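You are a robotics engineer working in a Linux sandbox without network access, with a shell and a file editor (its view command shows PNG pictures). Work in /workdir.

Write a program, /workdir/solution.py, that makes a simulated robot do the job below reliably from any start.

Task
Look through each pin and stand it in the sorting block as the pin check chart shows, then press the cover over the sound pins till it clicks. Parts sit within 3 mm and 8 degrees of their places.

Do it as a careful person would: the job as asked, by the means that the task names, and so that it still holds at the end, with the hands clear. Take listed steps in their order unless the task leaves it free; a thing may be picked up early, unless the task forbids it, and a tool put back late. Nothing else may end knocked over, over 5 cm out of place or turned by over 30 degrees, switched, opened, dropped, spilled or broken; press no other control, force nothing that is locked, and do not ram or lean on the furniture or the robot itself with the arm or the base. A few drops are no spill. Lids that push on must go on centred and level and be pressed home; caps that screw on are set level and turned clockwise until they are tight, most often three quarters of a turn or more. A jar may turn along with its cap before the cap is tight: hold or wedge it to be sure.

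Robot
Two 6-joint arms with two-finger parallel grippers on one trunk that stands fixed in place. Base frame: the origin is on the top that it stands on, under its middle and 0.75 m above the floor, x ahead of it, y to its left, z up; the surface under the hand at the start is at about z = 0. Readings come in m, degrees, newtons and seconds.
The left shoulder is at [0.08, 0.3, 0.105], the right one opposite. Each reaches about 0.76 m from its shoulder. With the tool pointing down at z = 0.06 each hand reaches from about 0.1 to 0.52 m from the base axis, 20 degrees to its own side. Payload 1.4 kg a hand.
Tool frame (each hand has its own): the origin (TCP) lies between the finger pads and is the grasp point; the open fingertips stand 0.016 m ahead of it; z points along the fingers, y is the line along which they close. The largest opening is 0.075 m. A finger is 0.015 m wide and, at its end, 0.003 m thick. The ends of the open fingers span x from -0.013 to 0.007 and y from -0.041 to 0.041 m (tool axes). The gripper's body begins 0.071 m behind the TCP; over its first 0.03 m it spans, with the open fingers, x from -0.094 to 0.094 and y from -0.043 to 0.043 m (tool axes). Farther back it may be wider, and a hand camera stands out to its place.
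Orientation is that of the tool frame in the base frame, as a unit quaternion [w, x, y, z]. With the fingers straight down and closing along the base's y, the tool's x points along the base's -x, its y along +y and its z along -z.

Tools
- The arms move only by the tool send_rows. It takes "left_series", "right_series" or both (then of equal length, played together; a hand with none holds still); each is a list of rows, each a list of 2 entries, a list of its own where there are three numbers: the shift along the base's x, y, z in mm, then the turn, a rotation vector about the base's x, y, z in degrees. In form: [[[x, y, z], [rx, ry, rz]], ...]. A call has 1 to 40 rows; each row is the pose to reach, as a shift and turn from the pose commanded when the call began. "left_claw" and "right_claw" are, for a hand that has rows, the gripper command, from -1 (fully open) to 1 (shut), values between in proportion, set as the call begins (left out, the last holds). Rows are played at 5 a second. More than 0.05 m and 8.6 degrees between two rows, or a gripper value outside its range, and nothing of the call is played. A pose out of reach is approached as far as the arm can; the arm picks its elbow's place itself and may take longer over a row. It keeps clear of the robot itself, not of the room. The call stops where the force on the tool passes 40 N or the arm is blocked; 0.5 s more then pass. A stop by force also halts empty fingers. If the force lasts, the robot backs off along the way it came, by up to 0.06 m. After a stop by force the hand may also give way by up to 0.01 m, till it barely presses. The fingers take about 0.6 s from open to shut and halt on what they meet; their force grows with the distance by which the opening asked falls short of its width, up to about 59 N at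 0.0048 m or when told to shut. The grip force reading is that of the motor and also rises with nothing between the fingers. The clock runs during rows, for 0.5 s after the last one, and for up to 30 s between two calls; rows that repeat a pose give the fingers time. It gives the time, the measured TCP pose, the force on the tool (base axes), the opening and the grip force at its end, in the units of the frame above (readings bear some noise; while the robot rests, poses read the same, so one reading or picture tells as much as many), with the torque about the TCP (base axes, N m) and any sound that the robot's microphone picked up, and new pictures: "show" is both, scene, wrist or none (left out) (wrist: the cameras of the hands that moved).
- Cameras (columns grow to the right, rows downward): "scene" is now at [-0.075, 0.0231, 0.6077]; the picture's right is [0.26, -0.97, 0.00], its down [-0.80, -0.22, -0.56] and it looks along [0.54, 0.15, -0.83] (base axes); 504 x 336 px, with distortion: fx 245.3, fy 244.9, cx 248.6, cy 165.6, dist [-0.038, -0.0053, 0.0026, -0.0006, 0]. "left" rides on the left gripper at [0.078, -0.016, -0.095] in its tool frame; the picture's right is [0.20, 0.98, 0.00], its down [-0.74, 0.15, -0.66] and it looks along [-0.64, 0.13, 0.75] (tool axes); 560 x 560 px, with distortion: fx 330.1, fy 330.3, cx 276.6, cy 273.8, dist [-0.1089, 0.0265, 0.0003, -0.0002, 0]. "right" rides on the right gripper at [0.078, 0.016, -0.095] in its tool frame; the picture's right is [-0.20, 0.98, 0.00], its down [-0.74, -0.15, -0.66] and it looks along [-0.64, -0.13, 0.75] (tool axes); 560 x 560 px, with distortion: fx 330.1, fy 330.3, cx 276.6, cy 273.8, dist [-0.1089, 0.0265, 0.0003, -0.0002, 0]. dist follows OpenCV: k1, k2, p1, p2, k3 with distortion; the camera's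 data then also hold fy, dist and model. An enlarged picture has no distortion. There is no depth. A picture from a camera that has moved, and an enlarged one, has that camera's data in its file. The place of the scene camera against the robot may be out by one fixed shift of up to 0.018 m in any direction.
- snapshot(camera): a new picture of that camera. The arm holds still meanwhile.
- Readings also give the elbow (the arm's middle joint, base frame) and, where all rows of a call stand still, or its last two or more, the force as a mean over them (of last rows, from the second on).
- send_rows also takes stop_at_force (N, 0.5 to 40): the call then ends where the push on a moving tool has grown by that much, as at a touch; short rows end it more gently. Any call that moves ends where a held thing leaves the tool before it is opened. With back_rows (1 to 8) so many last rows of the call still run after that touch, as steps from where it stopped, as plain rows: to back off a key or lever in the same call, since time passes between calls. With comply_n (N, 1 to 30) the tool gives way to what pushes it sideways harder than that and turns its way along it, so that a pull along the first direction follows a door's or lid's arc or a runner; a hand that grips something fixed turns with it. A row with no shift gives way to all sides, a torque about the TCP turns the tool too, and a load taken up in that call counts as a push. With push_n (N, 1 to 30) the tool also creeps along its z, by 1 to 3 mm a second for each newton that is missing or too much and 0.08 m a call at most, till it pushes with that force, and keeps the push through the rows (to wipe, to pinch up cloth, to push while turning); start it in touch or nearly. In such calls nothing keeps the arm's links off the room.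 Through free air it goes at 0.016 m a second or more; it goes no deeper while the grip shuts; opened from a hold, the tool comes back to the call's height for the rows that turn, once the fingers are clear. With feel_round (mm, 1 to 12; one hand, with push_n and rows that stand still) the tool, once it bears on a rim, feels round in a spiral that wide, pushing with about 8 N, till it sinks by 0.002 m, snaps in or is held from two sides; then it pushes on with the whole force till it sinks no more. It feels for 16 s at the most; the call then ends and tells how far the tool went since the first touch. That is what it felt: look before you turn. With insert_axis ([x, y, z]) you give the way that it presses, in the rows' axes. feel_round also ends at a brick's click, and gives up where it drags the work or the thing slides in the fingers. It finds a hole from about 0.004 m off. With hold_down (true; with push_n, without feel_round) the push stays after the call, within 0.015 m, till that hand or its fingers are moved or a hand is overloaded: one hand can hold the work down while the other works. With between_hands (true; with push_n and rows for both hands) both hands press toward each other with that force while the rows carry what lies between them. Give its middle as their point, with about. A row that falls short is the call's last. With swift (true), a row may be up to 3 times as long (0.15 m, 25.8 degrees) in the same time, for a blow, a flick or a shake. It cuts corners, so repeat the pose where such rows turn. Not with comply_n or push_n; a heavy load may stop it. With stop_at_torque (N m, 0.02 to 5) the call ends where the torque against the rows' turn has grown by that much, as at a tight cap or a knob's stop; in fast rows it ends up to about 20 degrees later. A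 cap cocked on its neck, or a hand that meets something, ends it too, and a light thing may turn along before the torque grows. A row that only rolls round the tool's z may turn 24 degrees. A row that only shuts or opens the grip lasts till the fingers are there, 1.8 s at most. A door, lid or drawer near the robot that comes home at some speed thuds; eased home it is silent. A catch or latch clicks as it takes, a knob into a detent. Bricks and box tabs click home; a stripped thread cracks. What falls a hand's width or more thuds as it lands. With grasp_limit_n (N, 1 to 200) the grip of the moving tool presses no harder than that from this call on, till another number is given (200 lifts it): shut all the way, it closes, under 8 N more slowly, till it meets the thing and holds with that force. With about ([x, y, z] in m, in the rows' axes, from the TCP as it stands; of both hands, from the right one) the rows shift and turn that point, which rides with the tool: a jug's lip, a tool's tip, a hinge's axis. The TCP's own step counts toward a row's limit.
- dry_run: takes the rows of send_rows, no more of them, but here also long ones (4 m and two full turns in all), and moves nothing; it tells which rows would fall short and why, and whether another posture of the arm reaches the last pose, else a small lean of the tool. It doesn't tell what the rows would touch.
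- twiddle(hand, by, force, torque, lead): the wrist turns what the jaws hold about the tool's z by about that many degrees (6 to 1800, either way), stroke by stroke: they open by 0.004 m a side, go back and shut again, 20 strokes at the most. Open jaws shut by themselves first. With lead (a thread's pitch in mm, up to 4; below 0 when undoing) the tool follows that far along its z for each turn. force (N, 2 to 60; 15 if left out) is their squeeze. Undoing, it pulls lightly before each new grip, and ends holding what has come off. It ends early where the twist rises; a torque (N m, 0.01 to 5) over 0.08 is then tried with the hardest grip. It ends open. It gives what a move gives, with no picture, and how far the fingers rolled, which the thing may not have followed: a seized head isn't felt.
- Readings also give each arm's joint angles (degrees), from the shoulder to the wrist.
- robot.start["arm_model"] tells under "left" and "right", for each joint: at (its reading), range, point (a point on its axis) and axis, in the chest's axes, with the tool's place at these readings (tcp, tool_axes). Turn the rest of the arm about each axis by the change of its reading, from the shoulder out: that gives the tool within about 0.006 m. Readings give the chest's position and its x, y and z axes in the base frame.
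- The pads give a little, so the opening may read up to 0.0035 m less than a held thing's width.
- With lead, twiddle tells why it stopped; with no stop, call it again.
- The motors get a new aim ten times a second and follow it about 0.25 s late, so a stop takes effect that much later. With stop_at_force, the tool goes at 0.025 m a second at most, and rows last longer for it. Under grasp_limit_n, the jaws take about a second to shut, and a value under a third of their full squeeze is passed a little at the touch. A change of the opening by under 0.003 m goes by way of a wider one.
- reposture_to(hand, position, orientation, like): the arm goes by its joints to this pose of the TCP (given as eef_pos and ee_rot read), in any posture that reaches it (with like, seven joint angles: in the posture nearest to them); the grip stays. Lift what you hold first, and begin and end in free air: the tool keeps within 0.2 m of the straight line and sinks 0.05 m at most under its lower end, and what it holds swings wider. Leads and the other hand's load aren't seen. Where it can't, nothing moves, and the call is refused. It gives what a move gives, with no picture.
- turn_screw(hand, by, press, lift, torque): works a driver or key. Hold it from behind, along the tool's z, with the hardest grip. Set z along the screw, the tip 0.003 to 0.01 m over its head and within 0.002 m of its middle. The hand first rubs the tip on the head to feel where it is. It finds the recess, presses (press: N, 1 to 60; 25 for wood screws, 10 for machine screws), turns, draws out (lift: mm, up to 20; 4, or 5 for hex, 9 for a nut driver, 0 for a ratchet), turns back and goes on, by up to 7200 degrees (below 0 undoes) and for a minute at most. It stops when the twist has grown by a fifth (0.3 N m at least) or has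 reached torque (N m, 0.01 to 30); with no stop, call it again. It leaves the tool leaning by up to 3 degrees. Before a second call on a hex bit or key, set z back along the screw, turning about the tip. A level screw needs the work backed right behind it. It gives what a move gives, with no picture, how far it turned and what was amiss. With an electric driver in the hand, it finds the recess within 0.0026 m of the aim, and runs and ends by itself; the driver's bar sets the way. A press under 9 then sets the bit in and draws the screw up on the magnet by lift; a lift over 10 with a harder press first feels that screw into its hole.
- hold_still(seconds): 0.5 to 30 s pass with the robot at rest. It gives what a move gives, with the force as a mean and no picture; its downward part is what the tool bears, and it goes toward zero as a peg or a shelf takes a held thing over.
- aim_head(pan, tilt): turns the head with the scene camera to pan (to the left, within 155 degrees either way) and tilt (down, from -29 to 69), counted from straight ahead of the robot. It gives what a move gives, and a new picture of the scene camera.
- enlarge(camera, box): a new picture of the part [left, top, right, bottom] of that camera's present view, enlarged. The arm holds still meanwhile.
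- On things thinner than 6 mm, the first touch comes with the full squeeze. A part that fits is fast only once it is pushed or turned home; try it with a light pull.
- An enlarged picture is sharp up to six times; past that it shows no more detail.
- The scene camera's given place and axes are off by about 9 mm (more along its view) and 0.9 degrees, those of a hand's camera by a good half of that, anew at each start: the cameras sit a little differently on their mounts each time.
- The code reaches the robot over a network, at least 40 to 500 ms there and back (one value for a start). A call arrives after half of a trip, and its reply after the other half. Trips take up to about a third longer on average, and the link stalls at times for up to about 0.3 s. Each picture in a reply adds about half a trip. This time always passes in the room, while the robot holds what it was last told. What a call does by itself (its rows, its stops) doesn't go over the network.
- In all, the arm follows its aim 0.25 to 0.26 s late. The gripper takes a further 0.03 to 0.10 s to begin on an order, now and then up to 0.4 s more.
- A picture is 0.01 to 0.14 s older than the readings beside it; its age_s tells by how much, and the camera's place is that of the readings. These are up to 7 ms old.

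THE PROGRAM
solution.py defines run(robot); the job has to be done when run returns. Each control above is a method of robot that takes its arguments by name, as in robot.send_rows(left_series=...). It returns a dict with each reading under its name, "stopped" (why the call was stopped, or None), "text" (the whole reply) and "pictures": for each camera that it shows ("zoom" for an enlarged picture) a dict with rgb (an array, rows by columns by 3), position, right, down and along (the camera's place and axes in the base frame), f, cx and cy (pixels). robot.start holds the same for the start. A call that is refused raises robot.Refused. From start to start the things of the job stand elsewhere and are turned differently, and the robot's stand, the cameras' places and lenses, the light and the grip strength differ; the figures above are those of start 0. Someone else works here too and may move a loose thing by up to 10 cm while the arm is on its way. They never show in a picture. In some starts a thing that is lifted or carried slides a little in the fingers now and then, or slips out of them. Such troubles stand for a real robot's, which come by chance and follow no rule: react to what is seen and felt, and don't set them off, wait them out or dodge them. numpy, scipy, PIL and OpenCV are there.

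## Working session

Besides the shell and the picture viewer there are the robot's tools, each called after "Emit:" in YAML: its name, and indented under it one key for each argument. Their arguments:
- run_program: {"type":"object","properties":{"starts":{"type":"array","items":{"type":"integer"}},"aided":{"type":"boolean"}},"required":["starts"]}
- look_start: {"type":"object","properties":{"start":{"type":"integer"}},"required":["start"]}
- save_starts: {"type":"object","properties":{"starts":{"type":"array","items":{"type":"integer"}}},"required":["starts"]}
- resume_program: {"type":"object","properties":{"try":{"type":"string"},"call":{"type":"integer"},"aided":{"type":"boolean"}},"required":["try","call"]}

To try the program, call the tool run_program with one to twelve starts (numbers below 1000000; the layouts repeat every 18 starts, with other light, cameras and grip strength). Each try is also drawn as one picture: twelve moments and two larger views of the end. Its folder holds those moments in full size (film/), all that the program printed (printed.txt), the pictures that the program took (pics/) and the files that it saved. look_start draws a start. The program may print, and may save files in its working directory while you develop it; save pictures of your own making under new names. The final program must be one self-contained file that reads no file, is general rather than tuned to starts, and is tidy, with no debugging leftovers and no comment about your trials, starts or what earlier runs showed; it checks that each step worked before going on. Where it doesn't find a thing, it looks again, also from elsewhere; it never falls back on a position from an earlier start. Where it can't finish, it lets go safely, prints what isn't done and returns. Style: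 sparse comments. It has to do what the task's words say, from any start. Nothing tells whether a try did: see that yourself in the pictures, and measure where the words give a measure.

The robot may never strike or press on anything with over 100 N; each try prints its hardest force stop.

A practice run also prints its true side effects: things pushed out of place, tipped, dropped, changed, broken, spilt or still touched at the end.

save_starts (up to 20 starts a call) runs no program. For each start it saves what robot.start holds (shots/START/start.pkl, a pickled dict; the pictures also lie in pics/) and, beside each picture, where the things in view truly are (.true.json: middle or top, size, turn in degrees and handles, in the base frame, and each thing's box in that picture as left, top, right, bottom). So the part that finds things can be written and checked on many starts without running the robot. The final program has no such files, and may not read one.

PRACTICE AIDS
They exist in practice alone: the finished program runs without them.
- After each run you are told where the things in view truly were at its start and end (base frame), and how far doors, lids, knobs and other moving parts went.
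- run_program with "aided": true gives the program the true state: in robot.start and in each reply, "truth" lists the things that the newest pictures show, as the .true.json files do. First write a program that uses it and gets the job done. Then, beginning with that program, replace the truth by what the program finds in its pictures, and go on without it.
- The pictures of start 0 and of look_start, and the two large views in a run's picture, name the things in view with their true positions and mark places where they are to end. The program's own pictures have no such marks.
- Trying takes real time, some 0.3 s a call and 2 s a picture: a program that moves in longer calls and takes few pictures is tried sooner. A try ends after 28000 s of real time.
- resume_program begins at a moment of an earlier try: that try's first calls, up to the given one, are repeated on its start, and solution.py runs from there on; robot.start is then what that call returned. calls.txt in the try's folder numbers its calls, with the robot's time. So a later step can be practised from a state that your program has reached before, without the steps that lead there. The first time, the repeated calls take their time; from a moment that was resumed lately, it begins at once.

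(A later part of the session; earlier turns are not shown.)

```bash
cd /workdir && cat src/30_cam* src/40_find*
```

```text
# ---------------------------------------------------------------- cameras

def sample(image, uv):
    shape = uv.shape[:-1]
    uv = np.clip(uv, -9, 9000).astype(np.float32).reshape(-1, shape[-1], 2)
    values = cv2.remap(image, uv, None, cv2.INTER_LINEAR, borderMode=cv2.BORDER_REPLICATE)
    return values.reshape(shape + image.shape[2:])


def blur(image, sigma):
    return cv2.GaussianBlur(image.astype(np.float32), (0, 0), sigma)


def tint(rgb, a=0, b=1):
    """Log ratio of two colour channels: by default low on the mat, about zero on steel."""
    return np.log((rgb[..., a] + 8) / (rgb[..., b] + 8))


class Camera:
    def __init__(self, picture, pose=None):
        self.rgb = np.asarray(picture["rgb"], np.float32)
        self.focus = np.array([picture["f"], picture.get("fy", picture["f"])])
        self.centre = np.array([picture["cx"], picture["cy"]])
        self.dist = np.array(picture.get("dist", np.zeros(5)), float)
        if pose is None:
            u, _, v = np.linalg.svd(np.array([picture[k] for k in ("right", "down", "along")]).T)
            pose = shift(*picture["position"])
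            pose[:3, :3] = u @ v
        self.pose = pose
        self.open = np.zeros(self.rgb.shape[:2], np.float32)
        self.open[2:-2, 2:-2] = 1

    def pixels(self, points, pose=None):
        x, y, z = np.moveaxis(carry(inv(self.pose if pose is None else pose), points), -1, 0)
        x, y = x / np.maximum(z, 1e-3), y / np.maximum(z, 1e-3)
        k1, k2, p1, p2, k3 = self.dist
        r = np.minimum(x * x + y * y, 2.5)
        gain = 1 + r * (k1 + r * (k2 + r * k3))
        return vec(x * gain + 2 * p1 * x * y + p2 * (r + 2 * x * x),
                   y * gain + 2 * p2 * x * y + p1 * (r + 2 * y * y)) * self.focus + self.centre

    def hide(self, pieces, margin):
        """Mask what lies behind these convex bodies."""
        for points in pieces:
            if carry(inv(self.pose), points)[:, 2].min() > 0.005:
                hull = cv2.convexHull(np.clip(self.pixels(points), -9000, 9000).astype(np.int32))
                cv2.fillConvexPoly(self.open, hull, 0)
                cv2.polylines(self.open, [hull], True, 0, 2 * margin + 1)

    def colours(self, points):
        """The colour at each point, and whether it is in sight."""
        uv = self.pixels(points)
        return sample(self.rgb, uv), sample(self.open, uv) > 0.99


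def block_edges(block, filled=()):
    """Points on the rims of the holes and of both blocks, with the way to their bright side."""
    points, inward = [], []
    ring = vec(np.cos(np.arange(16) * np.pi / 8), np.sin(np.arange(16) * np.pi / 8), 0)
    for index, (_, x, y) in enumerate(HOLES):
        if index not in filled:
            points.append(ring * RIM + (x, y, TOP))
            inward.append(ring)
    for x0, x1, y0, y1 in (WHITE, RED):
        loop = vec([x0, x1, x1, x0], [y0, y0, y1, y1], TOP)
        for a, b in zip(loop, np.roll(loop, -1, 0)):
            points.append(np.linspace(a, b, 22)[1:-1])
            inward.append(np.tile(np.cross([0, 0, 1], unit(b - a)), (20, 1)))
    return carry(block, np.vstack(points)), np.vstack(inward) @ block[:3, :3].T


def search_pose(camera, block, span):
    """Try turns of the camera within the span till the block's edges fall into place."""
    points, inward = (a[::2] for a in block_edges(block))
    image = np.log(blur(camera.rgb[..., 0], 1.5) + 15)
    image[camera.open == 0] = np.nan
    sight = unit(carry(inv(camera.pose) @ block, MIDDLE))
    reach = steps(-1, 1, 0.5 * DEG / span) * np.minimum(span, 8 * DEG) * camera.focus[0]
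    offsets = vec(*grid(reach, reach))[:, None]
    best = (-1.0,)
    for roll, nearer in zip(*grid(steps(-span, span, 2 * DEG), (-0.02, 0, 0.02))):
        pose = camera.pose @ twist(np.r_[sight * nearer, sight * roll])
        bright, dark = (sample(image, camera.pixels(points + inward * d, pose) + offsets)
                        for d in (0.004, -0.005))
        score = np.nansum(np.clip(bright - dark, -0.4, 0.4), 1)
        if score.max() > best[0]:
            best = score.max(), pose, offsets[score.argmax()]
    _, pose, offset = best
    seen = points[sample(camera.open, camera.pixels(points, pose) + offset) > 0]
    goal = camera.pixels(seen, pose) + offset
    fit = least_squares(lambda d: np.r_[(camera.pixels(seen, pose @ twist(d)) - goal).ravel(),
                                        d[:3] * 300], np.zeros(6))
    return pose @ twist(fit.x)


def fit_edges(camera, points, inward, tangents, posed, prior, ranges):
    """Refine the camera pose posed(change) on edges: the share that fit, change, covariance."""
    image = blur(camera.rgb[..., 0], 0.6)
    change = np.zeros(6)
    for reach in ranges:
        now = posed(change)
        uv = camera.pixels(points, now)
        along = camera.pixels(points + tangents * 1e-4, now) - uv
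        normal = unit(along[:, ::-1] * (1, -1) + 1e-12)
        normal *= np.sign(((camera.pixels(points + inward * 1e-4, now) - uv) * normal).sum(1))[:, None]
        offsets = steps(-reach - 1, reach + 1, 0.25)
        lines = uv[:, None] + normal[:, None] * offsets[:, None]
        profile, visible = sample(image, lines), sample(camera.open, lines).min(1) > 0.99
        rise, offsets = profile[:, 4:] - profile[:, :-4], offsets[2:-2]
        peak = (rise * np.exp(-0.5 * (offsets / reach)**2)).argmax(1)
        inner = np.clip(peak, 2, len(offsets) - 3)
        a, b, c = (rise[np.arange(len(peak)), inner + k] for k in (-2, 0, 2))
        found = offsets[inner] + np.clip(0.25 * (a - c) / np.minimum(a - 2 * b + c, -1e-3), -0.5, 0.5)
        good = visible & (peak == inner) & (b > 0.04 * profile.mean(1))
        if good.sum() < 25:
            return 0.0, change, None
        at, edge, normal = points[good], (uv + normal * found[:, None])[good], normal[good]

        def misfit(scaled):
            error = ((camera.pixels(at, posed(scaled * prior)) - edge) * normal).sum(1)
            soft = reach / 4
            return np.r_[np.sign(error) * soft * np.sqrt(np.log1p((error / soft)**2)), scaled]

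        fit = least_squares(misfit, change / prior, method="lm")
        change = fit.x * prior
    share = (abs(fit.fun[:-6]) < 0.55).sum() / max(visible.sum(), 50)
    return share, change, inv(fit.jac.T @ fit.jac) * np.outer(prior, prior)


def fit_pose(camera, block, pose, prior, filled=(), ranges=(7, 5, 3, 2)):
    points, inward = block_edges(block, filled)
    share, change, spread = fit_edges(camera, points, inward, np.cross(inward, (0, 0, 1)),
                                      lambda d: pose @ twist(d), prior, ranges)
    return share, pose @ twist(change), spread


def fit_cover(camera, cover):
    """Refine the clear cover's place and heading on its outline, which is paler inside."""
    tips = carry(cover, corners((-0.5, 0.5), (-0.5, 0.5), (0, 1)) * COVER)
    loop = tips[cv2.convexHull(camera.pixels(tips).astype(np.float32), returnPoints=False)[:, 0]]
    lines = [np.linspace(a, b, int(norm(b - a) / 0.003)) for a, b in zip(loop, np.roll(loop, -1, 0))]
    points = np.vstack([line[1:-1] for line in lines])
    tangents = unit(np.vstack([line[2:] - line[:-2] for line in lines]))
    prior = np.r_[0.004, 0.004, 0.0001, 0.05 * DEG, 0.05 * DEG, 2 * DEG]
    share, change, _ = fit_edges(camera, points, unit(tips.mean(0) - points), tangents,
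                                 lambda d: cover @ inv(cover @ twist(d)) @ camera.pose,
                                 prior, (12, 8, 5, 3))
    return share, cover @ twist(change)


def locate(camera, block, span, filled=()):
    """Search and refine; the rows of holes repeat, so one pitch either way is tried as well."""
    best = fit_pose(camera, block, search_pose(camera, block, span), doubt(0.03, 4), filled)
    others = [fit_pose(camera, block, block @ shift(y=y) @ inv(block) @ best[1], doubt(0.03, 4), filled)
              for y in (-0.032, 0.032) if best[0] < 0.85]
    return max([best] + others, key=lambda fit: fit[0])


def doubt(metres, degrees):
    return np.r_[[metres] * 3, [degrees * DEG] * 3]


def plane(xs, ys, z):
    return vec(xs[:, None], ys[None], z)


def spot_block(camera):
    """Rough pose of the sorting block: a white slab with a red one on its right."""
    cell = 0.004
    xs, ys = steps(0.0, 0.52, cell), steps(-0.7, 0.6, cell)
    rgb, seen = camera.colours(plane(xs, ys, TOP))
    red = (seen & (tint(rgb) > 0.6) & (rgb[..., 0] > 70)).astype(np.float32)
    white = (seen & (abs(tint(rgb)) < 0.3) & (rgb.min(-1) > 110)).astype(np.float32)
    patch, best = plane(steps(-0.18, 0.18, cell), steps(-0.28, 0.28, cell), 0), (0.45, None)
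    for yaw in steps(-30, 30, 3) * DEG:
        x, y, _ = np.moveaxis(carry(turn(Z, -yaw), patch), -1, 0)
        score = 0
        for image, (x0, x1, y0, y1) in ((white, WHITE), (red, RED)):
            outside = np.max([x0 - x, x - x1, y0 - y, y - y1], 0)
            inner, border = outside < 0, (outside > 0.004) & (outside < 0.025)
            score = score + cv2.filter2D(image, -1, inner / inner.sum() - border / border.sum()) / 2
        i, j = np.unravel_index(score.argmax(), score.shape)
        if score[i, j] > best[0]:
            best = score[i, j], flat(xs[i], ys[j], 0, yaw)
    return best[1]


# ---------------------------------------------------------------- finding things

class Pin:
    def __init__(self, pose, length=LONG, rusty=False):
        self.pose, self.length, self.rusty = pose, length, rusty
        self.blocked, self.sure, self.failures = False, False, 0

    @property
    def kind(self):
        if self.rusty:
            return "rusty"
        return "short" if self.length == SHORT else "blocked" if self.blocked else "sound"

    @property
    def balls(self):
        return vec(steps(-1, 1, 0.4) * (self.length / 2 - RADIUS), 0, 0, RADIUS)

    def near(self, pins, reach=0.02):
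        gaps = [norm(place(pin.pose) - place(self.pose)) for pin in pins]
        return pins[np.argmin(gaps)] if gaps and min(gaps) < reach else None


def off_mat(rgb, seen, cell):
    """From 0 on the mat to 1 on slim things that are not green."""
    shade = tint(rgb)
    usual = np.median(shade[seen])
    coded = np.clip(np.where(seen, shade, usual) * 80 + 200, 0, 255).astype(np.uint8)
    mat = np.minimum(cv2.medianBlur(coded, int(0.03 / cell) * 2 + 1) / 80 - 2.5, 0.4 * usual)
    image = (np.clip((shade - mat) / np.maximum(-mat, 0.2), 0, 1) * seen).astype(np.float32)
    size = int(0.018 / cell) * 2 + 1
    disc = cv2.getStructuringElement(cv2.MORPH_ELLIPSE, (size, size))
    return image - cv2.dilate(cv2.morphologyEx(image, cv2.MORPH_OPEN, disc), np.ones((3, 3)))


def find_pins(camera, xs, ys):
    """Rough poses of the pins lying in this area."""
    cell, points = xs[1] - xs[0], plane(xs, ys, RADIUS)
    rgb, seen = camera.colours(points)
    if seen.sum() < 500:
        return []
    image = np.maximum(off_mat(blur(rgb, 0.001 / cell), seen, cell), 0)
    _, labels, boxes, _ = cv2.connectedComponentsWithStats((image > 0.4).astype(np.uint8))
    image[(boxes[:, 2:4].max(1) * cell > 0.12)[labels] & (labels > 0)] = 0
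    patch, yaws = plane(*[steps(-20, 20, 1) * cell] * 2, 0), steps(0, 170, 10) * DEG
    scores = []
    for yaw in yaws:
        u, v, _ = np.moveaxis(abs(carry(turn(Z, -yaw), patch)), -1, 0)
        body, flanks = (u < 0.022) & (v < 0.0045), (u < 0.022) & (abs(v - 0.012) < 0.002)
        scores.append(cv2.filter2D(image, -1, body / body.sum() - 0.7 * flanks / flanks.sum()))
    best, which, poses = np.max(scores, 0), np.argmax(scores, 0), []
    while best.max() > 0.38:
        i, j = np.unravel_index(best.argmax(), best.shape)
        poses.append(flat(xs[i], ys[j], RADIUS, yaws[which[i, j]]))
        u, v, _ = np.moveaxis(abs(carry(inv(poses[-1]), points)), -1, 0)
        best[(u < 0.042) & (v < 0.011)] = 0
    return poses


def measure_pin(camera, pose, free=0.015):
    """Refine a pin within the x-y plane of its pose; its sides show up to x = free."""
    us, vs = steps(-0.04, 0.04, 0.0004), steps(-0.022, 0.022, 0.0004)
    for _ in range(3):
        rgb, seen = camera.colours(carry(pose, plane(us, vs, 0)))
        rgb = blur(rgb, 1.0)
        shade = tint(rgb)
        beside = seen & (abs(vs) > 0.009) & (abs(us) < 0.03)[:, None]
        body = seen & (abs(vs) < 0.003) & ((us > -0.015) & (us < free))[:, None]
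        if beside.sum() < 400 or body.sum() < 200:
            return None
        mat, metal = np.median(shade[beside]), np.percentile(shade[body], 65)
        if metal - mat < 0.07:
            return None
        cover = np.clip((shade - mat) / (metal - mat) * 2 - 0.4, 0, 1)
        rows = (us > -0.017) & (us < free)
        weight = (cover * seen * (abs(vs) < 0.009))[rows] + 1e-6
        slope, aside = np.polyfit(us[rows], weight @ vs / weight.sum(1), 1, w=weight.sum(1))
        pose = pose @ flat(0, aside, 0, np.arctan(slope))
        run = np.cumsum(cover[:, abs(vs - aside) < 0.002].mean(1) - 0.5)
        first = np.argmin(np.where(us < -0.006, run, np.inf))
        last = np.argmax(np.where(us > 0.006, run, -np.inf))
        ends = us[[first, last]] + 0.0002
        sight = carry(inv(pose), place(camera.pose)) - vec(ends, 0, 0)
        ends += np.array([0.005, -0.005]) * abs(sight[:, 0]) / norm(sight[:, 1:], axis=1)
        pose = pose @ shift(ends.mean())
        free -= ends.mean() if free < 0.015 else 0
    if not 0.028 < np.ptp(ends) < 0.06:
        return None
    return Pin(pose, SHORT if np.ptp(ends) < 0.043 else LONG, np.median(shade[body]) > 0.25)


def read_bore(camera, end):
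    """Look at a pin end-on: is its bore blocked (True), clear (False), or neither (None)?"""
    cell = 0.0003
    across = steps(-0.018, 0.018, cell)
    rgb, _ = camera.colours(carry(end, vec(0, across[:, None], across[None])))
    rgb = blur(rgb, 1.2)
    green = np.clip(tint(rgb) / min(np.percentile(tint(rgb), 20), -0.2), 0, 1)
    gold = np.clip(tint(rgb, 0, 2) - np.median(tint(rgb, 0, 2)[abs(green - 0.1) < 0.3]), 0, 1)
    inner = slice(20, -20)

    def spot(image):
        ring = [np.roll(image, (round(r * np.cos(a)), round(r * np.sin(a))), (0, 1))
                for a in np.arange(12) * np.pi / 6 for r in (0.0042 / cell,)]
        return (blur(image, 0.0006 / cell) - np.max(ring, 0))[inner, inner].max()

    clear, plug = spot(green), spot(gold)
    return None if (clear > 0.45) == (plug > 0.4) else bool(plug > 0.4)


def footprints(camera, test, low, high, xs, ys):
    """Pose, length and width of upright things of one colour that reach from low to high."""
    mask = np.ones((len(xs), len(ys)), bool)
    for z in (low, high):
        rgb, seen = camera.colours(plane(xs, ys, z))
        mask &= seen & test(blur(rgb, 0.6))
    mask = cv2.morphologyEx(mask.astype(np.uint8), cv2.MORPH_OPEN, np.ones((3, 3)))
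    count, labels = cv2.connectedComponents(mask)
    found = []
    for label in range(1, count):
        i, j = np.nonzero(labels == label)
        points = np.c_[xs[i], ys[j]]
        size, axes = np.linalg.eigh(np.cov(points.T))
        found.append((flat(*points.mean(0), 0, np.arctan2(axes[1, 1], axes[0, 1])),
                      *np.sqrt(12 * size[::-1])))
    return sorted(found, key=lambda thing: -thing[1] * thing[2])


def knob_green(rgb):
    return (tint(rgb, 1, 2) - np.median(tint(rgb, 1, 2)) > 0.2) & (tint(rgb) < -0.4)


def brown(rgb):
    return tint(rgb) > 0.2
```

```bash
cd /workdir && cat src/50_room* src/60_job*
```

```text
# ---------------------------------------------------------------- keeping clear

def box(pose, xs, ys, height, radius=0.0):
    """An obstacle standing on the table, with rounded edges."""
    middle = pose @ shift(np.mean(xs), np.mean(ys), -place(pose)[2])
    return middle, np.array([np.ptp(xs) / 2, np.ptp(ys) / 2, height]) - radius, radius


def post(x, y, radius, height):
    return box(shift(x, y), (-radius, radius), (-radius, radius), height, radius)


def clearance(arm, q, obstacles, width, load=None):
    """The least gap between the arm and the obstacles, the table or its own upper arm."""
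    shoulder, elbow, pitch, wrist, tool = arm.frames(np.atleast_2d(q))
    balls = hand_balls(width, arm.side)
    if load is not None:
        balls = np.vstack([balls, load])
    fore = [place(elbow) + t * (place(pitch) - place(elbow)) for t in (0.25, 0.5, 0.75, 1)]
    points = np.concatenate([carry(tool, balls[:, :3]), np.stack(fore + [place(wrist)], 1)], 1)
    radii = np.r_[balls[:, 3], [0.042] * 5]
    own = carry(inv(shoulder), points[:, :-5])
    own[..., 2] -= np.clip(own[..., 2], 0, LINKS[0])
    gap = (norm(own, axis=-1) - radii[:-5]).min(1) - 0.04
    bulky = np.r_[balls[:, 2] < -0.02, [True] * 5]
    gap = np.minimum(gap, (points[..., 2] - radii)[:, bulky].min(1))
    low, high = points.min(1) - 0.08, points.max(1) + 0.08
    for pose, half, radius in obstacles:
        extent = abs(pose[:3, :3]) @ (half + radius)
        near = ((place(pose) + extent > low) & (place(pose) - extent < high)).all(1)
        if near.any():
            beyond = abs(carry(inv(pose), points[near].reshape(-1, 3))) - half
            apart = norm(np.maximum(beyond, 0), axis=1) + np.minimum(beyond.max(1), 0)
            gap[near] = np.minimum(gap[near], (apart.reshape(-1, len(radii)) - radii).min(1) - radius)
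    return gap


def headroom(arm, q, width, load=None):
    """Height of the lowest point of the hand and its load."""
    balls = hand_balls(width, arm.side)
    balls = balls if load is None else np.vstack([balls, load])
    return (carry(arm.tool(np.atleast_2d(q)), balls[:, :3])[..., 2] - balls[:, 3]).min(1)


def route(arm, goal, obstacles, width, load=None):
    """Joint angles leading to the goal through free air, or None."""
    start = arm.q_aim
    ends = np.array([start, goal])

    def gaps(q):
        return np.minimum(clearance(arm, q, obstacles, width, load), headroom(arm, q, width, load))

    def safe(q):
        away = norm(place(arm.tool(q))[:, None] - place(arm.tool(ends)), axis=-1)
        needed = np.minimum((tight + 0.1 * np.maximum(away - 0.02, 0)).min(1), 0.02)
        return (gaps(q) >= needed) & (slack(q) >= min(DEG, slack(ends).min() - 0.1 * DEG))

    def free(*path):
        q = np.vstack([np.linspace(a, b, int(abs(b - a).max() / (2.5 * DEG)) + 4)
                       for a, b in zip(path, path[1:])])
        return all(safe(q[k::4]).all() for k in range(4))

    def raised(q, amount, fold):
        return np.clip(q - np.array([0, 1, fold, 0, 0, 0]) * amount * DEG,
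                       LOW + 4 * DEG, HIGH - 4 * DEG)

    def outlets(end, other):
        """Postures that can be reached straight from one end, nearest to the other end first."""
        q = end + np.random.default_rng(0).normal(size=(400, 6)) * (20, 20, 20, 20, 12, 12) * DEG
        q = q[safe(q) & (slack(q) > 4 * DEG) & (gaps(q) > 0.025)]
        q = q[np.argsort(norm(q - end, axis=1) + norm(q - other, axis=1))[:60]]
        return list(itertools.islice((via for via in q if free(end, via)), 6))

    def options():
        yield []
        for amount, fold in itertools.product((8, 16, 28, 45), (0, 0.8, -0.5)):
            first, last = raised(start, amount, fold), raised(goal, amount, fold)
            yield from ([(first + last) / 2], [first, last])
        pairs = list(itertools.product([start] + outlets(start, goal), [goal] + outlets(goal, start)))
        yield from ([first, last] for first, last in pairs)
        yield from ([first, np.r_[(first[0] + last[0]) / 2, PARKED[1:]], last] for first, last in pairs)
        yield from ([first, PARKED, last] for first, last in pairs)

    tight = np.minimum(gaps(ends) - 0.002, 0.02)
    return next((np.array(via + [goal]) for via in options() if free(start, *via, goal)), None)


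# ---------------------------------------------------------------- the bench

class Bench:
    """What is known about the table, and moving about over it."""

    def __init__(self, robot):
        self.link = Link(robot)
        self.arms = [Arm(self.link, "left"), Arm(self.link, "right")]
        self.block = self.head = self.cover = self.bare = self.spots = None
        self.lying, self.bars, self.ghosts, self.filled = [], [], [], {}

    def obstacles(self, without=None):
        feet = [place(arm.base) for arm in self.arms]
        mast = np.mean(feet, 0) - (0.06, 0, 0)
        things = [post(x, y, 0.058, 0.15) for x, y, _ in feet] + [post(*mast[:2], 0.05, 0.7)]
        if self.block is None:
            return things
        things += [box(self.block, part[:2], part[2:], height)
                   for part, height in ((WHITE, TOP), (RED, TOP), (PLATE, 0.008))]
        things += [box(self.block, (0.24, 0.6), (-1, 1), 0.03),
                   box(self.block, (0.26, 0.6), (-1, 1), 0.33)]
        things += [post(*place(self.hole(index))[:2], RADIUS + 0.0005, TOP - DEPTH + pin.length + 0.002)
                   for index, pin in self.filled.items()]
        things += [box(pin.pose, (-pin.length / 2, pin.length / 2), (-RADIUS, RADIUS), 2 * RADIUS, 0.004)
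                   for pin in self.lying if pin is not without]
        return things + self.clutter()

    def clutter(self):
        if self.cover is None:
            return self.bars
        return self.bars + [box(self.cover, (-x / 2, x / 2), (-y / 2, y / 2), z)
                            for x, y, z in (COVER, KNOB)]

    def hole(self, index):
        return self.block @ shift(*HOLES[index][1:], TOP)

    def travel(self, arm, goal, opening=None, **options):
        width = max(arm.width, opening or 0)
        path = route(arm, goal, self.obstacles(), width, arm.load)
        if path is None:
            raise Snag(f"no free way for the {arm.name} arm")
        view = arm.follow(path, opening=opening, **options)
        if norm(place(arm.reading()) - place(arm.aim)) > 0.02:
            arm.aim = arm.reading()
            raise Snag(f"{arm.name} arm fell short")
        return view

    def park(self, but=None):
        for arm in self.arms:
            if arm is not but and abs(arm.q_aim - PARKED).max() > 2 * DEG:
                self.travel(arm, PARKED)

    def aim_head(self, pan, tilt):
        reply = self.link.call("aim_head", pan=float(pan), tilt=float(tilt))
        self.head = Camera(reply["pictures"]["scene"])

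    def zoom(self, points):
        """An enlarged head picture that holds these points."""
        uv, size = self.head.pixels(points), np.array(self.head.rgb.shape[1::-1])
        low, high = np.clip(uv.min(0), 0, size), np.clip(uv.max(0), 0, size)
        half = np.round(size / 2 * max(((high - low) / size).max(), 1 / 6))
        middle = np.clip(np.round((low + high) / 2), half, size - half)
        frame = [int(v) for v in np.r_[middle - half, middle + half]]
        reply = self.link.call("enlarge", camera="scene", box=frame)
        return Camera(reply["pictures"]["zoom"], self.head.pose)

    def sight_head(self, block):
        """The head camera's pose as measured on the block, or None."""
        camera = self.zoom(carry(block, corners((-0.09, 0.09), (-0.28, 0.13), [TOP])))
        camera.hide(self.standing(), 2)
        share, pose, _ = locate(camera, block, 3 * DEG, self.filled)
        return pose if share > 0.6 else None

    def standing(self):
        size = (-RADIUS, RADIUS)
        return [carry(self.hole(index), corners(size, size, (0, pin.length - DEPTH)))
                for index, pin in self.filled.items()]

    def find_block(self):
        for pan, tilt in ((0, 58), (-25, 58), (25, 58), (0, 45), (0, 68)):
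            self.aim_head(pan, tilt)
            block = spot_block(self.head)
            if block is None:
                continue
            self.aim_head(np.arctan2(carry(block, MIDDLE)[1], 0.65) / DEG, 58)
            pose = self.sight_head(block)
            if pose is not None:
                moved = self.head.pose @ inv(pose) @ block
                self.block = flat(*place(moved)[:2], 0, heading(moved))
                self.head.pose = self.block @ inv(block) @ pose
                return
        raise Snag("the sorting block was not found")

    def viewpoints(self, arm, point, distances, asides):
        """Free postures in which the hand's camera sees the point: steepness, distance, offset."""
        azimuth, tilt, distance, aside = grid(steps(-180, 165, 15) * DEG, steps(-25, 65, 15) * DEG,
                                              distances, asides)
        tools = lean_tool(azimuth, tilt)
        ahead = unit(vec(-0.33, 0.06 * arm.side + aside, 0.95)) * distance[:, None]
        tools[:, :3, 3] = point - carry(tools, (place(arm.lens) + ahead)[:, None])[:, 0]
        q, steep = arm.solve(tools), unit(place(tools @ arm.lens) - point)[:, 2]
        keep = (slack(q) > 7 * DEG) & (steep > 0.42) & ((aside == 0) | (distance > 0.25))
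        if keep.any():
            keep[keep] = ((headroom(arm, q[keep], 0.075) > point[2] + 0.08)
                          & (clearance(arm, q[keep], self.obstacles(), 0.075) > 0.04))
        return q[keep], steep[keep], distance[keep], aside[keep]

    def calibrate(self, arm):
        """Show the block to the hand's camera from the places that tell most about the arm."""
        q, steep, distance, aside = self.viewpoints(arm, carry(self.block, MIDDLE),
                                                    (0.2, 0.26, 0.33, 0.42), (-0.3, 0, 0.3))
        if not len(q):
            raise Snag(f"the {arm.name} arm cannot get at the block")
        far = distance[:, None] / 0.25
        noise = np.c_[np.tile(0.0006 + 0.0007 * far**2, 3), np.tile(0.2 * DEG * far, 3)]
        effect = np.stack([untwist(inv(arm.eye(q)) @ arm.eye(q, arm.trim + 0.01 * d)) * 100 / noise
                           for d in np.diag(TRIM)], -1)
        gain, known = effect.swapaxes(1, 2) @ effect, np.eye(len(TRIM))
        fresh, order = np.ones(len(q), bool), steep - 2 * distance - abs(aside)
        for _ in range(12):
            pick = np.argmax(np.where(fresh, order, -np.inf))
            fresh[pick] = False
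            camera = self.travel(arm, q[pick], look=True)
            span = (12 if not arm.sightings else 6 if len(arm.sightings) < 4 else 3) * DEG
            share, pose, spread = locate(camera, self.block, span)
            if share > 0.7:
                arm.calibrate(pose, spread)
                known = known + gain[pick]
                order = np.linalg.slogdet(known + gain)[1] - 0.5 * norm(q - q[pick], axis=1)
            if len(arm.sightings) >= 8:
                return
        if len(arm.sightings) < 5:
            raise Snag(f"the {arm.name} hand's camera does not find the block")

    def tiles(self):
        return [self.zoom(carry(self.block, corners((-0.2, 0.24), ys, [0.0])))
                for ys in ((-0.09, 0.40), (-0.54, -0.05))]

    def area(self, cell):
        x, y, _ = place(self.block)
        return steps(x - 0.22, x + 0.235, cell), steps(y - 0.66, y + 0.54, cell)

    def find_clutter(self, cameras):
        """The cover, by its green handle, and any long brown bar."""
        xs, ys = self.area(0.0015)
        knobs, bars = [], []
        for camera in cameras:
            knobs += footprints(camera, knob_green, KNOB[2] - 0.019, KNOB[2] - 0.003, xs, ys)
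            bars += footprints(camera, brown, 0.002, 0.028, xs, ys)
        self.bars = [box(pose, (-length / 2, length / 2), (-width / 2, width / 2), 0.033)
                     for pose, length, width in bars if length > 0.08 and width < 0.06]
        for pose, length, _ in sorted(knobs, key=lambda knob: -knob[1] * knob[2])[:3]:
            if not 0.02 < length < 0.06:
                continue
            if length < 0.04 or self.cover is None or norm(place(pose) - place(self.cover)) > 0.008:
                self.cover = self.sight_cover(pose, self.cover)
            return

    def sight_cover(self, pose, otherwise=None):
        camera = self.zoom(carry(pose, corners((-0.1, 0.1), (-0.05, 0.05), (0, KNOB[2]))))
        xs, ys = (steps(-0.06, 0.06, 0.0005) + middle for middle in place(pose)[:2])
        knobs = footprints(camera, knob_green, KNOB[2] - 0.019, KNOB[2] - 0.003, xs, ys)
        return next((pose for pose, length, _ in knobs if 0.036 < length < 0.055), otherwise)

    def mask(self, camera):
        """Hide the known things, so that only the mat and the loose pins are left."""
        feet = [carry(arm.base, corners(*size)) for arm in self.arms
                for size in (((-0.06, 0.07), (-0.1, 0.1), [-0.105]),
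                             ((-0.06, 0.06), (-0.045, 0.045), (-0.105, 0.04)))]
        things = [carry(pose, corners((-x, x), (-y, y), (0, z))) for pose, (x, y, z), _ in self.clutter()]
        camera.hide(feet + things + self.standing(), 3)

    def pins_in(self, camera, xs, ys):
        """The pins in a picture; those that are only partly in sight come last."""
        pins = []
        for pose in find_pins(camera, xs, ys):
            pin = measure_pin(camera, pose)
            _, seen = camera.colours(carry(pose, plane(steps(-0.03, 0.03, 0.003), steps(-0.006, 0.006, 0.003), 0)))
            pins.append((seen.mean() if pin else 0.0, pin or Pin(pose)))
        return pins

    def block_masked(self, camera):
        camera.hide([carry(self.block, corners(part[:2], part[2:], (0, height)))
                     for part, height in ((PLATE, 0.008), (WHITE, TOP), (RED, TOP))], 2)
        return camera

    def survey(self):
        """Bring the picture of the table up to date with the head camera."""
        self.check_holes()
        cameras = [self.block_masked(camera) for camera in self.tiles()]
        self.find_clutter(cameras)
        found, (xs, ys) = [], self.area(0.003)
        mat = np.zeros((len(xs), len(ys)), bool)
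        for camera in cameras:
            self.mask(camera)
            found += self.pins_in(camera, *self.area(0.0015))
            rgb, seen = camera.colours(plane(xs, ys, 0))
            mat |= seen & (tint(rgb) < min(0.6 * np.median(tint(rgb)[seen]), -0.2))
        room = cv2.distanceTransform(np.pad(mat, 1).astype(np.uint8), cv2.DIST_L2, 3)[1:-1, 1:-1] * 0.003
        self.spots = vec(xs[:, None], ys[None], room)[::6, ::6].reshape(-1, 3)
        before, self.lying = self.lying, [pin for pin in self.lying if pin.sure]
        for quality, pin in sorted(found, key=lambda item: -item[0]):
            if not pin.near(self.lying, 0.025) and not pin.near(self.ghosts, 0.015):
                pin.failures = max(getattr(pin.near(before), "failures", 0), 0.5 * (quality < 0.9))
                self.lying.append(pin)

    def glance(self, camera, middle, reach):
        """Take in the pins that a hand's camera shows around this point."""
        self.mask(self.block_masked(camera))
        xs, ys = (steps(-reach, reach, 0.0015) + value for value in middle[:2])
        seen = []
        for quality, pin in self.pins_in(camera, xs, ys):
            if quality > 0.8 and carry(inv(self.block), place(pin.pose))[0] < 0.235:
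                old = pin.near(self.lying, 0.025)
                if old is None:
                    self.lying.append(pin)
                else:
                    old.pose, old.length, old.rusty = pin.pose, pin.length, pin.rusty
                seen.append(old or pin)
                seen[-1].sure = True
        return seen

    def scan(self, distance):
        """Search the table with the hand cameras, first where the head sees least."""
        self.ghosts = []
        xs, ys = self.area(0.003)
        points = vec(*grid(np.linspace(xs[0] + 0.06, xs[-1] - 0.06, 3), steps(ys[0] + 0.08, ys[-1] - 0.08, 0.15)), 0)
        hidden = [min(norm(point - place(arm.base)) for arm in self.arms) for point in points]
        count = len(self.lying)
        for point in points[np.argsort(hidden)]:
            arm = self.arms[int(point[1] < 0)]
            q, steep, _, _ = self.viewpoints(arm, point, [distance], [0])
            if len(q):
                self.park(but=arm)
                self.glance(self.travel(arm, q[np.argmax(steep - 0.1 * norm(q - arm.q, axis=1))], look=True), point, 0.15)
            if count < len(self.lying) >= len(HOLES) - len(self.filled):
                return

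    def check_holes(self):
        """Forget pins that do not stand where they were put."""
        camera = self.zoom(carry(self.block, corners((-0.07, 0.07), (-0.25, 0.1), (0, 0.06))))
        self.bare = self.bare or camera
        for index in list(self.filled):
            points = carry(self.hole(index), corners([0], steps(-0.004, 0.004, 0.002),
                                                     steps(0.012, self.filled[index].length - DEPTH, 0.002)))
            change = np.log((camera.colours(points)[0] + 20) / (self.bare.colours(points)[0] + 20))
            if abs(change).max(1).mean() < 0.12:
                print(f"hole {index} is still empty")
                del self.filled[index]
```

```bash
cd /workdir && cat src/70_pins* 
```

```text
# ---------------------------------------------------------------- the pins

FAIR, AJAR, OPEN, WIDE = 0.25, 0.023, 0.03, 0.04
Pickup = namedtuple("Pickup", "score arm pin by_end tool grip opening")


def grasp(tilt, along):
    """The tool in a lying pin's frame, its lowest fingertip corner on the table that far along."""
    return shift(along, 0, -RADIUS) @ lean_tool(0, tilt) @ shift(-0.006 * np.sign(tilt), 0, -0.016)


def end_grasp(pin, tilt=-31 * DEG):
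    """By one end and from behind, so that the pin can be stood up and looked through."""
    return grasp(tilt, pin.length / 2 - 0.008)


def ease(arm, q, obstacles, width, load=None):
    """How comfortable postures are: 1 is ample, under FAIR is not to be used."""
    merit = slack(q) / (10 * DEG)
    able = merit > FAIR
    if able.any():
        merit[able] = np.minimum(merit[able], clearance(arm, q[able], obstacles, width, load) / 0.008)
    return np.minimum(merit, 1 + 0.05 * merit)


class Sorter(Bench):
    """Takes up the pins, looks through them and stands them in the block."""

    def __init__(self, robot):
        super().__init__(robot)
        self.carried = None

    def table_ease(self, arm, tools, opening, without=None):
        obstacles = self.obstacles(without)
        merit = ease(arm, arm.solve(tools), obstacles, opening)
        for height in (0.02, 0.045):
            able = merit > FAIR
            if able.any():
                over = ease(arm, arm.above(tools[able], height), obstacles, opening)
                merit[able] = np.where(over > FAIR, merit[able], 0)
        return merit

    def pickups(self, arm, pin, by_end):
        """Ways to take the pin, best first. Askew jaws turn the pin into line as they shut."""
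        if by_end:
            end, tilt, skew, along = grid([0, 180], [-32, -29], [0], [pin.length / 2 - 0.008])
        else:
            end, tilt, skew, along = grid([0, 180], [-34, -26, -15, -1, 15, 30, 45],
                                          [0, -18, 18, -35, 35], [0, -0.01, 0.01])
        grips, opening = grasp(tilt * DEG, along), OPEN if by_end else WIDE
        tools = pin.pose @ turn(Z, end * DEG) @ shift(along) @ turn(Z, skew * DEG) @ grasp(tilt * DEG, 0)
        merit = self.table_ease(arm, tools, opening)
        score = merit - 0.012 * abs(skew) - (0.003 * tilt if by_end else 0.002 * abs(tilt) + 10 * abs(along))
        return [Pickup(score[k], arm, pin, by_end, tools[k], grips[k], opening)
                for k in np.argsort(-score) if merit[k] > FAIR]

    def berth(self, arm, pin, grip):
        """A free hole for the pin: its index, the pin's pose at the rim and the depth to go in."""
        free = [k for k, hole in enumerate(HOLES) if hole[0] == pin.kind and k not in self.filled]
        obstacles, best = self.obstacles(without=pin), (-np.inf, None)
        upright = turn(Z, steps(0, 350, 10) * DEG) @ turn(Y, -90 * DEG) @ shift(pin.length / 2)
        for index in free:
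            stands = self.hole(index) @ upright
            stands = stands[ease(arm, arm.solve(shift(z=0.036) @ stands @ grip), obstacles, AJAR) > FAIR]
            for depth in (0.015, 0.011, 0.007) if len(stands) else ():
                merit = ease(arm, arm.solve(shift(z=-depth - 0.002) @ stands @ grip), obstacles, AJAR)
                _, x, y = HOLES[index]
                score = merit.max() + 60 * depth + 40 * x + 2 * y * arm.side
                if merit.max() > FAIR and score > best[0]:
                    best = score, (index, stands[merit.argmax()], depth)
        return best[1]

    def takers(self, pin):
        return [arm for arm in self.arms if self.berth(arm, pin, end_grasp(pin))]

    def staging(self, arm, pin, grip, takers):
        """Where to lay the pin so that one of the takers gets it by an end: merit and pose."""
        spots = self.spots[self.spots[:, 2] > 0.04][::2]
        poses = flat(spots[:, :1], spots[:, 1:2], RADIUS, steps(0, 340, 20) * DEG).reshape(-1, 4, 4)
        best = 0.0, None
        for taker, end in itertools.product(takers or [None], (0, np.pi)):
            pairs = [(arm, poses @ grip)] + [(taker, poses @ turn(Z, end) @ end_grasp(pin))] * bool(taker)
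            rough = np.min([slack(who.solve(tools)) for who, tools in pairs], 0)
            some = np.argsort(-rough)[:160:2]
            merit = np.min([self.table_ease(who, tools[some], OPEN, pin) for who, tools in pairs], 0)
            if len(some) and merit.max() > max(best[0], FAIR):
                best = merit.max(), poses[some[merit.argmax()]]
        return best

    def choose(self):
        """The next pickup: by an end if it can be, else to lay the pin somewhere better."""
        if all(k in self.filled for k, hole in enumerate(HOLES) if hole[0] == "sound"):
            for pin in self.lying:
                pin.blocked = True
        takers = {kind: self.takers(pin) for kind, pin in {p.kind: p for p in self.lying}.items()}
        for limit, by_end in itertools.product((0.4, 1.4, 2.4, 4.4), (True, False)):
            options = [self.pickups(arm, pin, by_end) for pin in self.lying for arm in self.arms
                       if pin.failures < limit and takers[pin.kind] and (arm in takers[pin.kind] or not by_end)]
            for ways in sorted(filter(None, options), key=lambda ways: -ways[0].score):
                for way in ways[:4]:
                    if by_end or self.staging(way.arm, way.pin, way.grip, takers[way.pin.kind])[0] > 0.5:
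                        return way
        return None

    def touch_down(self, arm, tool):
        """Lower the fingertips till they rest lightly on the table."""
        for depth in (0.0035, 0.007, 0.011):
            arm.steer(arm.solve(shift(z=-depth) @ tool))
            height = place(arm.tool())[2] - place(tool)[2]
            if height > 0.007:
                raise Snag("something is under the fingers")
            if height + depth > 0.003:
                break
        arm.follow([arm.q + arm.strain(arm.q, (0, 0, -1.5))])

    def pick(self, plan):
        arm, pin = plan.arm, plan.pin
        camera = self.travel(arm, arm.above(plan.tool), opening=plan.opening, look=True)
        if pin not in self.glance(camera, place(pin.pose), 0.1):
            self.lying.remove(pin)
            self.ghosts.append(pin)
            raise Snag("the pin is not where it was seen")
        way = next((way for way in self.pickups(arm, pin, plan.by_end)
                    if norm(spin(inv(plan.tool) @ way.tool)) < 22 * DEG), None)
        if way is None:
            raise Snag("the pin cannot be taken as it lies")
        arm.steer(arm.above(way.tool, 0.025))
        self.touch_down(arm, way.tool)
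        resting = arm.q
        arm.grip(0)
        if not self.holds(arm):
            arm.grip(way.opening)
            raise Snag("the fingers missed the pin")
        tool = way.grip @ inv(way.tool) @ arm.tool()
        tilt = np.arctan2(tool[0, 2], -tool[2, 2])
        grip = grasp(tilt, carry(tool, (0.006 * np.sign(tilt), 0, 0.016))[0])
        arm.touches.append(resting)
        arm.refit()
        self.lying.remove(pin)
        self.carried = arm, pin
        arm.take(inv(grip), pin.balls, 0.35)
        arm.steer(arm.above(way.tool), look=True)

    @staticmethod
    def holds(arm):
        return 0.008 < arm.width < 0.014

    def check_grip(self, arm):
        if not self.holds(arm):
            raise Snag("the pin has left the fingers")

    def let_go(self, arm, opening):
        arm.grip(opening)
        arm.take()
        self.carried = None

    def lay_down(self, arm, pin):
        grip = inv(arm.held)
        pose = self.staging(arm, pin, grip, self.takers(pin))[1]
        pose = self.staging(arm, pin, grip, [])[1] if pose is None else pose
        if pose is None:
            raise Snag("no room to lay the pin down")
        self.travel(arm, arm.above(pose @ grip, 0.035))
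        self.check_grip(arm)
        self.touch_down(arm, pose @ grip)
        self.let_go(arm, OPEN)
        pin.pose, pin.sure = pose, True
        self.lying.append(pin)
        arm.steer(arm.above(pose @ grip), 0.6)

    def lookouts(self, arm):
        """Poses in which the held pin points at the head, with plain mat behind it; best first."""
        head, spots = place(self.head.pose), self.spots[self.spots[:, 2] > 0.018][::3]
        which, height, roll = grid(np.arange(len(spots)), (0.1, 0.13, 0.17), steps(0, 340, 20) * DEG)
        behind = spots[which] * (1, 1, 0)
        sight = unit(head - behind)
        poses = (shift(*(behind + sight * (height / sight[:, 2])[:, None]).T)
                 @ turn(Z, np.arctan2(sight[:, 1], sight[:, 0])) @ turn(Y, -np.arcsin(sight[:, 2]))
                 @ turn(X, roll))
        q = arm.solve(poses @ inv(arm.held))
        cost = norm(q - arm.q, axis=1) * 0.5 + 5 * norm(place(poses) - head, axis=1) + 8 * height
        some = np.argsort(np.where(slack(q) > 14 * DEG, cost, np.inf))[:min(400, (slack(q) > 14 * DEG).sum())]
        if not len(some):
            return []
        joints = np.stack([place(frame) for frame in arm.frames(q[some])[:4]], 1)
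        limbs = np.linspace(joints[:, :-1], joints[:, 1:], 8, axis=1).reshape(len(some), -1, 3)
        aside = norm(np.cross(limbs - head, sight[some, None]), axis=-1).min(1)
        good = ((aside > 0.075) & (headroom(arm, q[some], 0.012, arm.load) > 0.035)
                & (clearance(arm, q[some], self.obstacles(), 0.012, arm.load) > 0.03))
        return poses[some[good]]

    def look_through(self, arm, pin):
        poses = self.lookouts(arm)
        if not len(poses):
            raise Snag("no place to look through the pin")
        self.travel(arm, arm.solve(poses[0] @ inv(arm.held)))
        for pitch, yaw in ((0, 0), (4, 0), (-4, 0), (0, 4), (0, -4), (8, 0), (-8, 0)):
            self.check_grip(arm)
            arm.steer(arm.solve(poses[0] @ turn(Y, pitch * DEG) @ turn(Z, yaw * DEG) @ inv(arm.held)))
            end = arm.tool() @ arm.held @ shift(pin.length / 2)
            blocked = read_bore(self.zoom(place(end)[None]), end)
            if blocked is not None:
                pin.blocked = blocked
                return
        raise Snag("the bore could not be seen")

    def sight_block(self, arm, camera, pin):
        """What the hand's camera makes of the arm's error here, as a move in the room."""
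        size = (-RADIUS - 0.001, RADIUS + 0.001)
        camera.hide(self.standing() + [carry(arm.tool() @ arm.held, corners((-0.026, 0.026), size, size))], 3)
        share, pose, spread = fit_pose(camera, self.block, camera.pose, doubt(0.003, 0.7), self.filled, (8, 6, 4, 2))
        if share < 0.55:
            return np.eye(4)
        arm.calibrate(pose, spread)
        return pose @ inv(arm.eye(arm.q))

    def stand(self, arm, pin, index, pose, depth):
        camera = self.travel(arm, arm.solve(shift(z=0.036) @ pose @ inv(arm.held)), look=True)
        self.check_grip(arm)
        pose, held = inv(self.sight_block(arm, camera, pin)) @ pose, arm.held

        def tool(height, aside):
            return shift(z=height) @ pose @ shift(0, *aside) @ inv(held)

        def tip():
            return carry(inv(pose) @ arm.tool() @ held, (-pin.length / 2, 0, 0)) + (pin.length / 2, 0, 0)

        for aside in 0.0025 * np.array([(0, 0), (0, 1), (0, -1), (1, 0), (-1, 0), (0, 2), (0, -2)]):
            for _ in range(3):
                arm.steer(arm.solve(tool(0.004, aside)), look=_ == 0)
                if norm(tip()[1:] - aside) < 0.0009:
                    break
            self.check_grip(arm)
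            arm.steer(arm.solve(tool(-depth, aside)), 0.15)
            if tip()[0] < -0.6 * depth:
                self.let_go(arm, AJAR)
                self.filled[index] = pin
                arm.steer(arm.solve(tool(0.036, aside)))
                return
        arm.steer(arm.solve(tool(0.036, (0, 0))))
        raise Snag("the pin did not go into its hole")

    def move_pin(self, plan):
        arm, pin = plan.arm, plan.pin
        pin.failures += 1
        self.pick(plan)
        if plan.by_end:
            self.look_through(arm, pin)
            berth = self.berth(arm, pin, inv(arm.held))
            if berth:
                return self.stand(arm, pin, *berth)
        self.lay_down(arm, pin)
        pin.failures -= 0.7

    def rest(self):
        """Put down what is still held and bring the arms out of the way."""
        if self.carried and self.holds(self.carried[0]):
            self.lay_down(*self.carried)
        elif self.carried:
            self.let_go(self.carried[0], OPEN)
        self.park()

    def sort(self):
        searches = [0.24, 0.3, 0.2, 0.24]
        for _ in range(90):
            try:
                self.rest()
                self.survey()
                if len(self.filled) == len(HOLES):
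                    return
                plan = self.choose()
                if plan:
                    self.move_pin(plan)
                elif searches:
                    self.scan(searches.pop(0))
                else:
                    break
            except Snag as snag:
                print(snag)
        raise Snag(f"{len(HOLES) - len(self.filled)} pins are not sorted")
```

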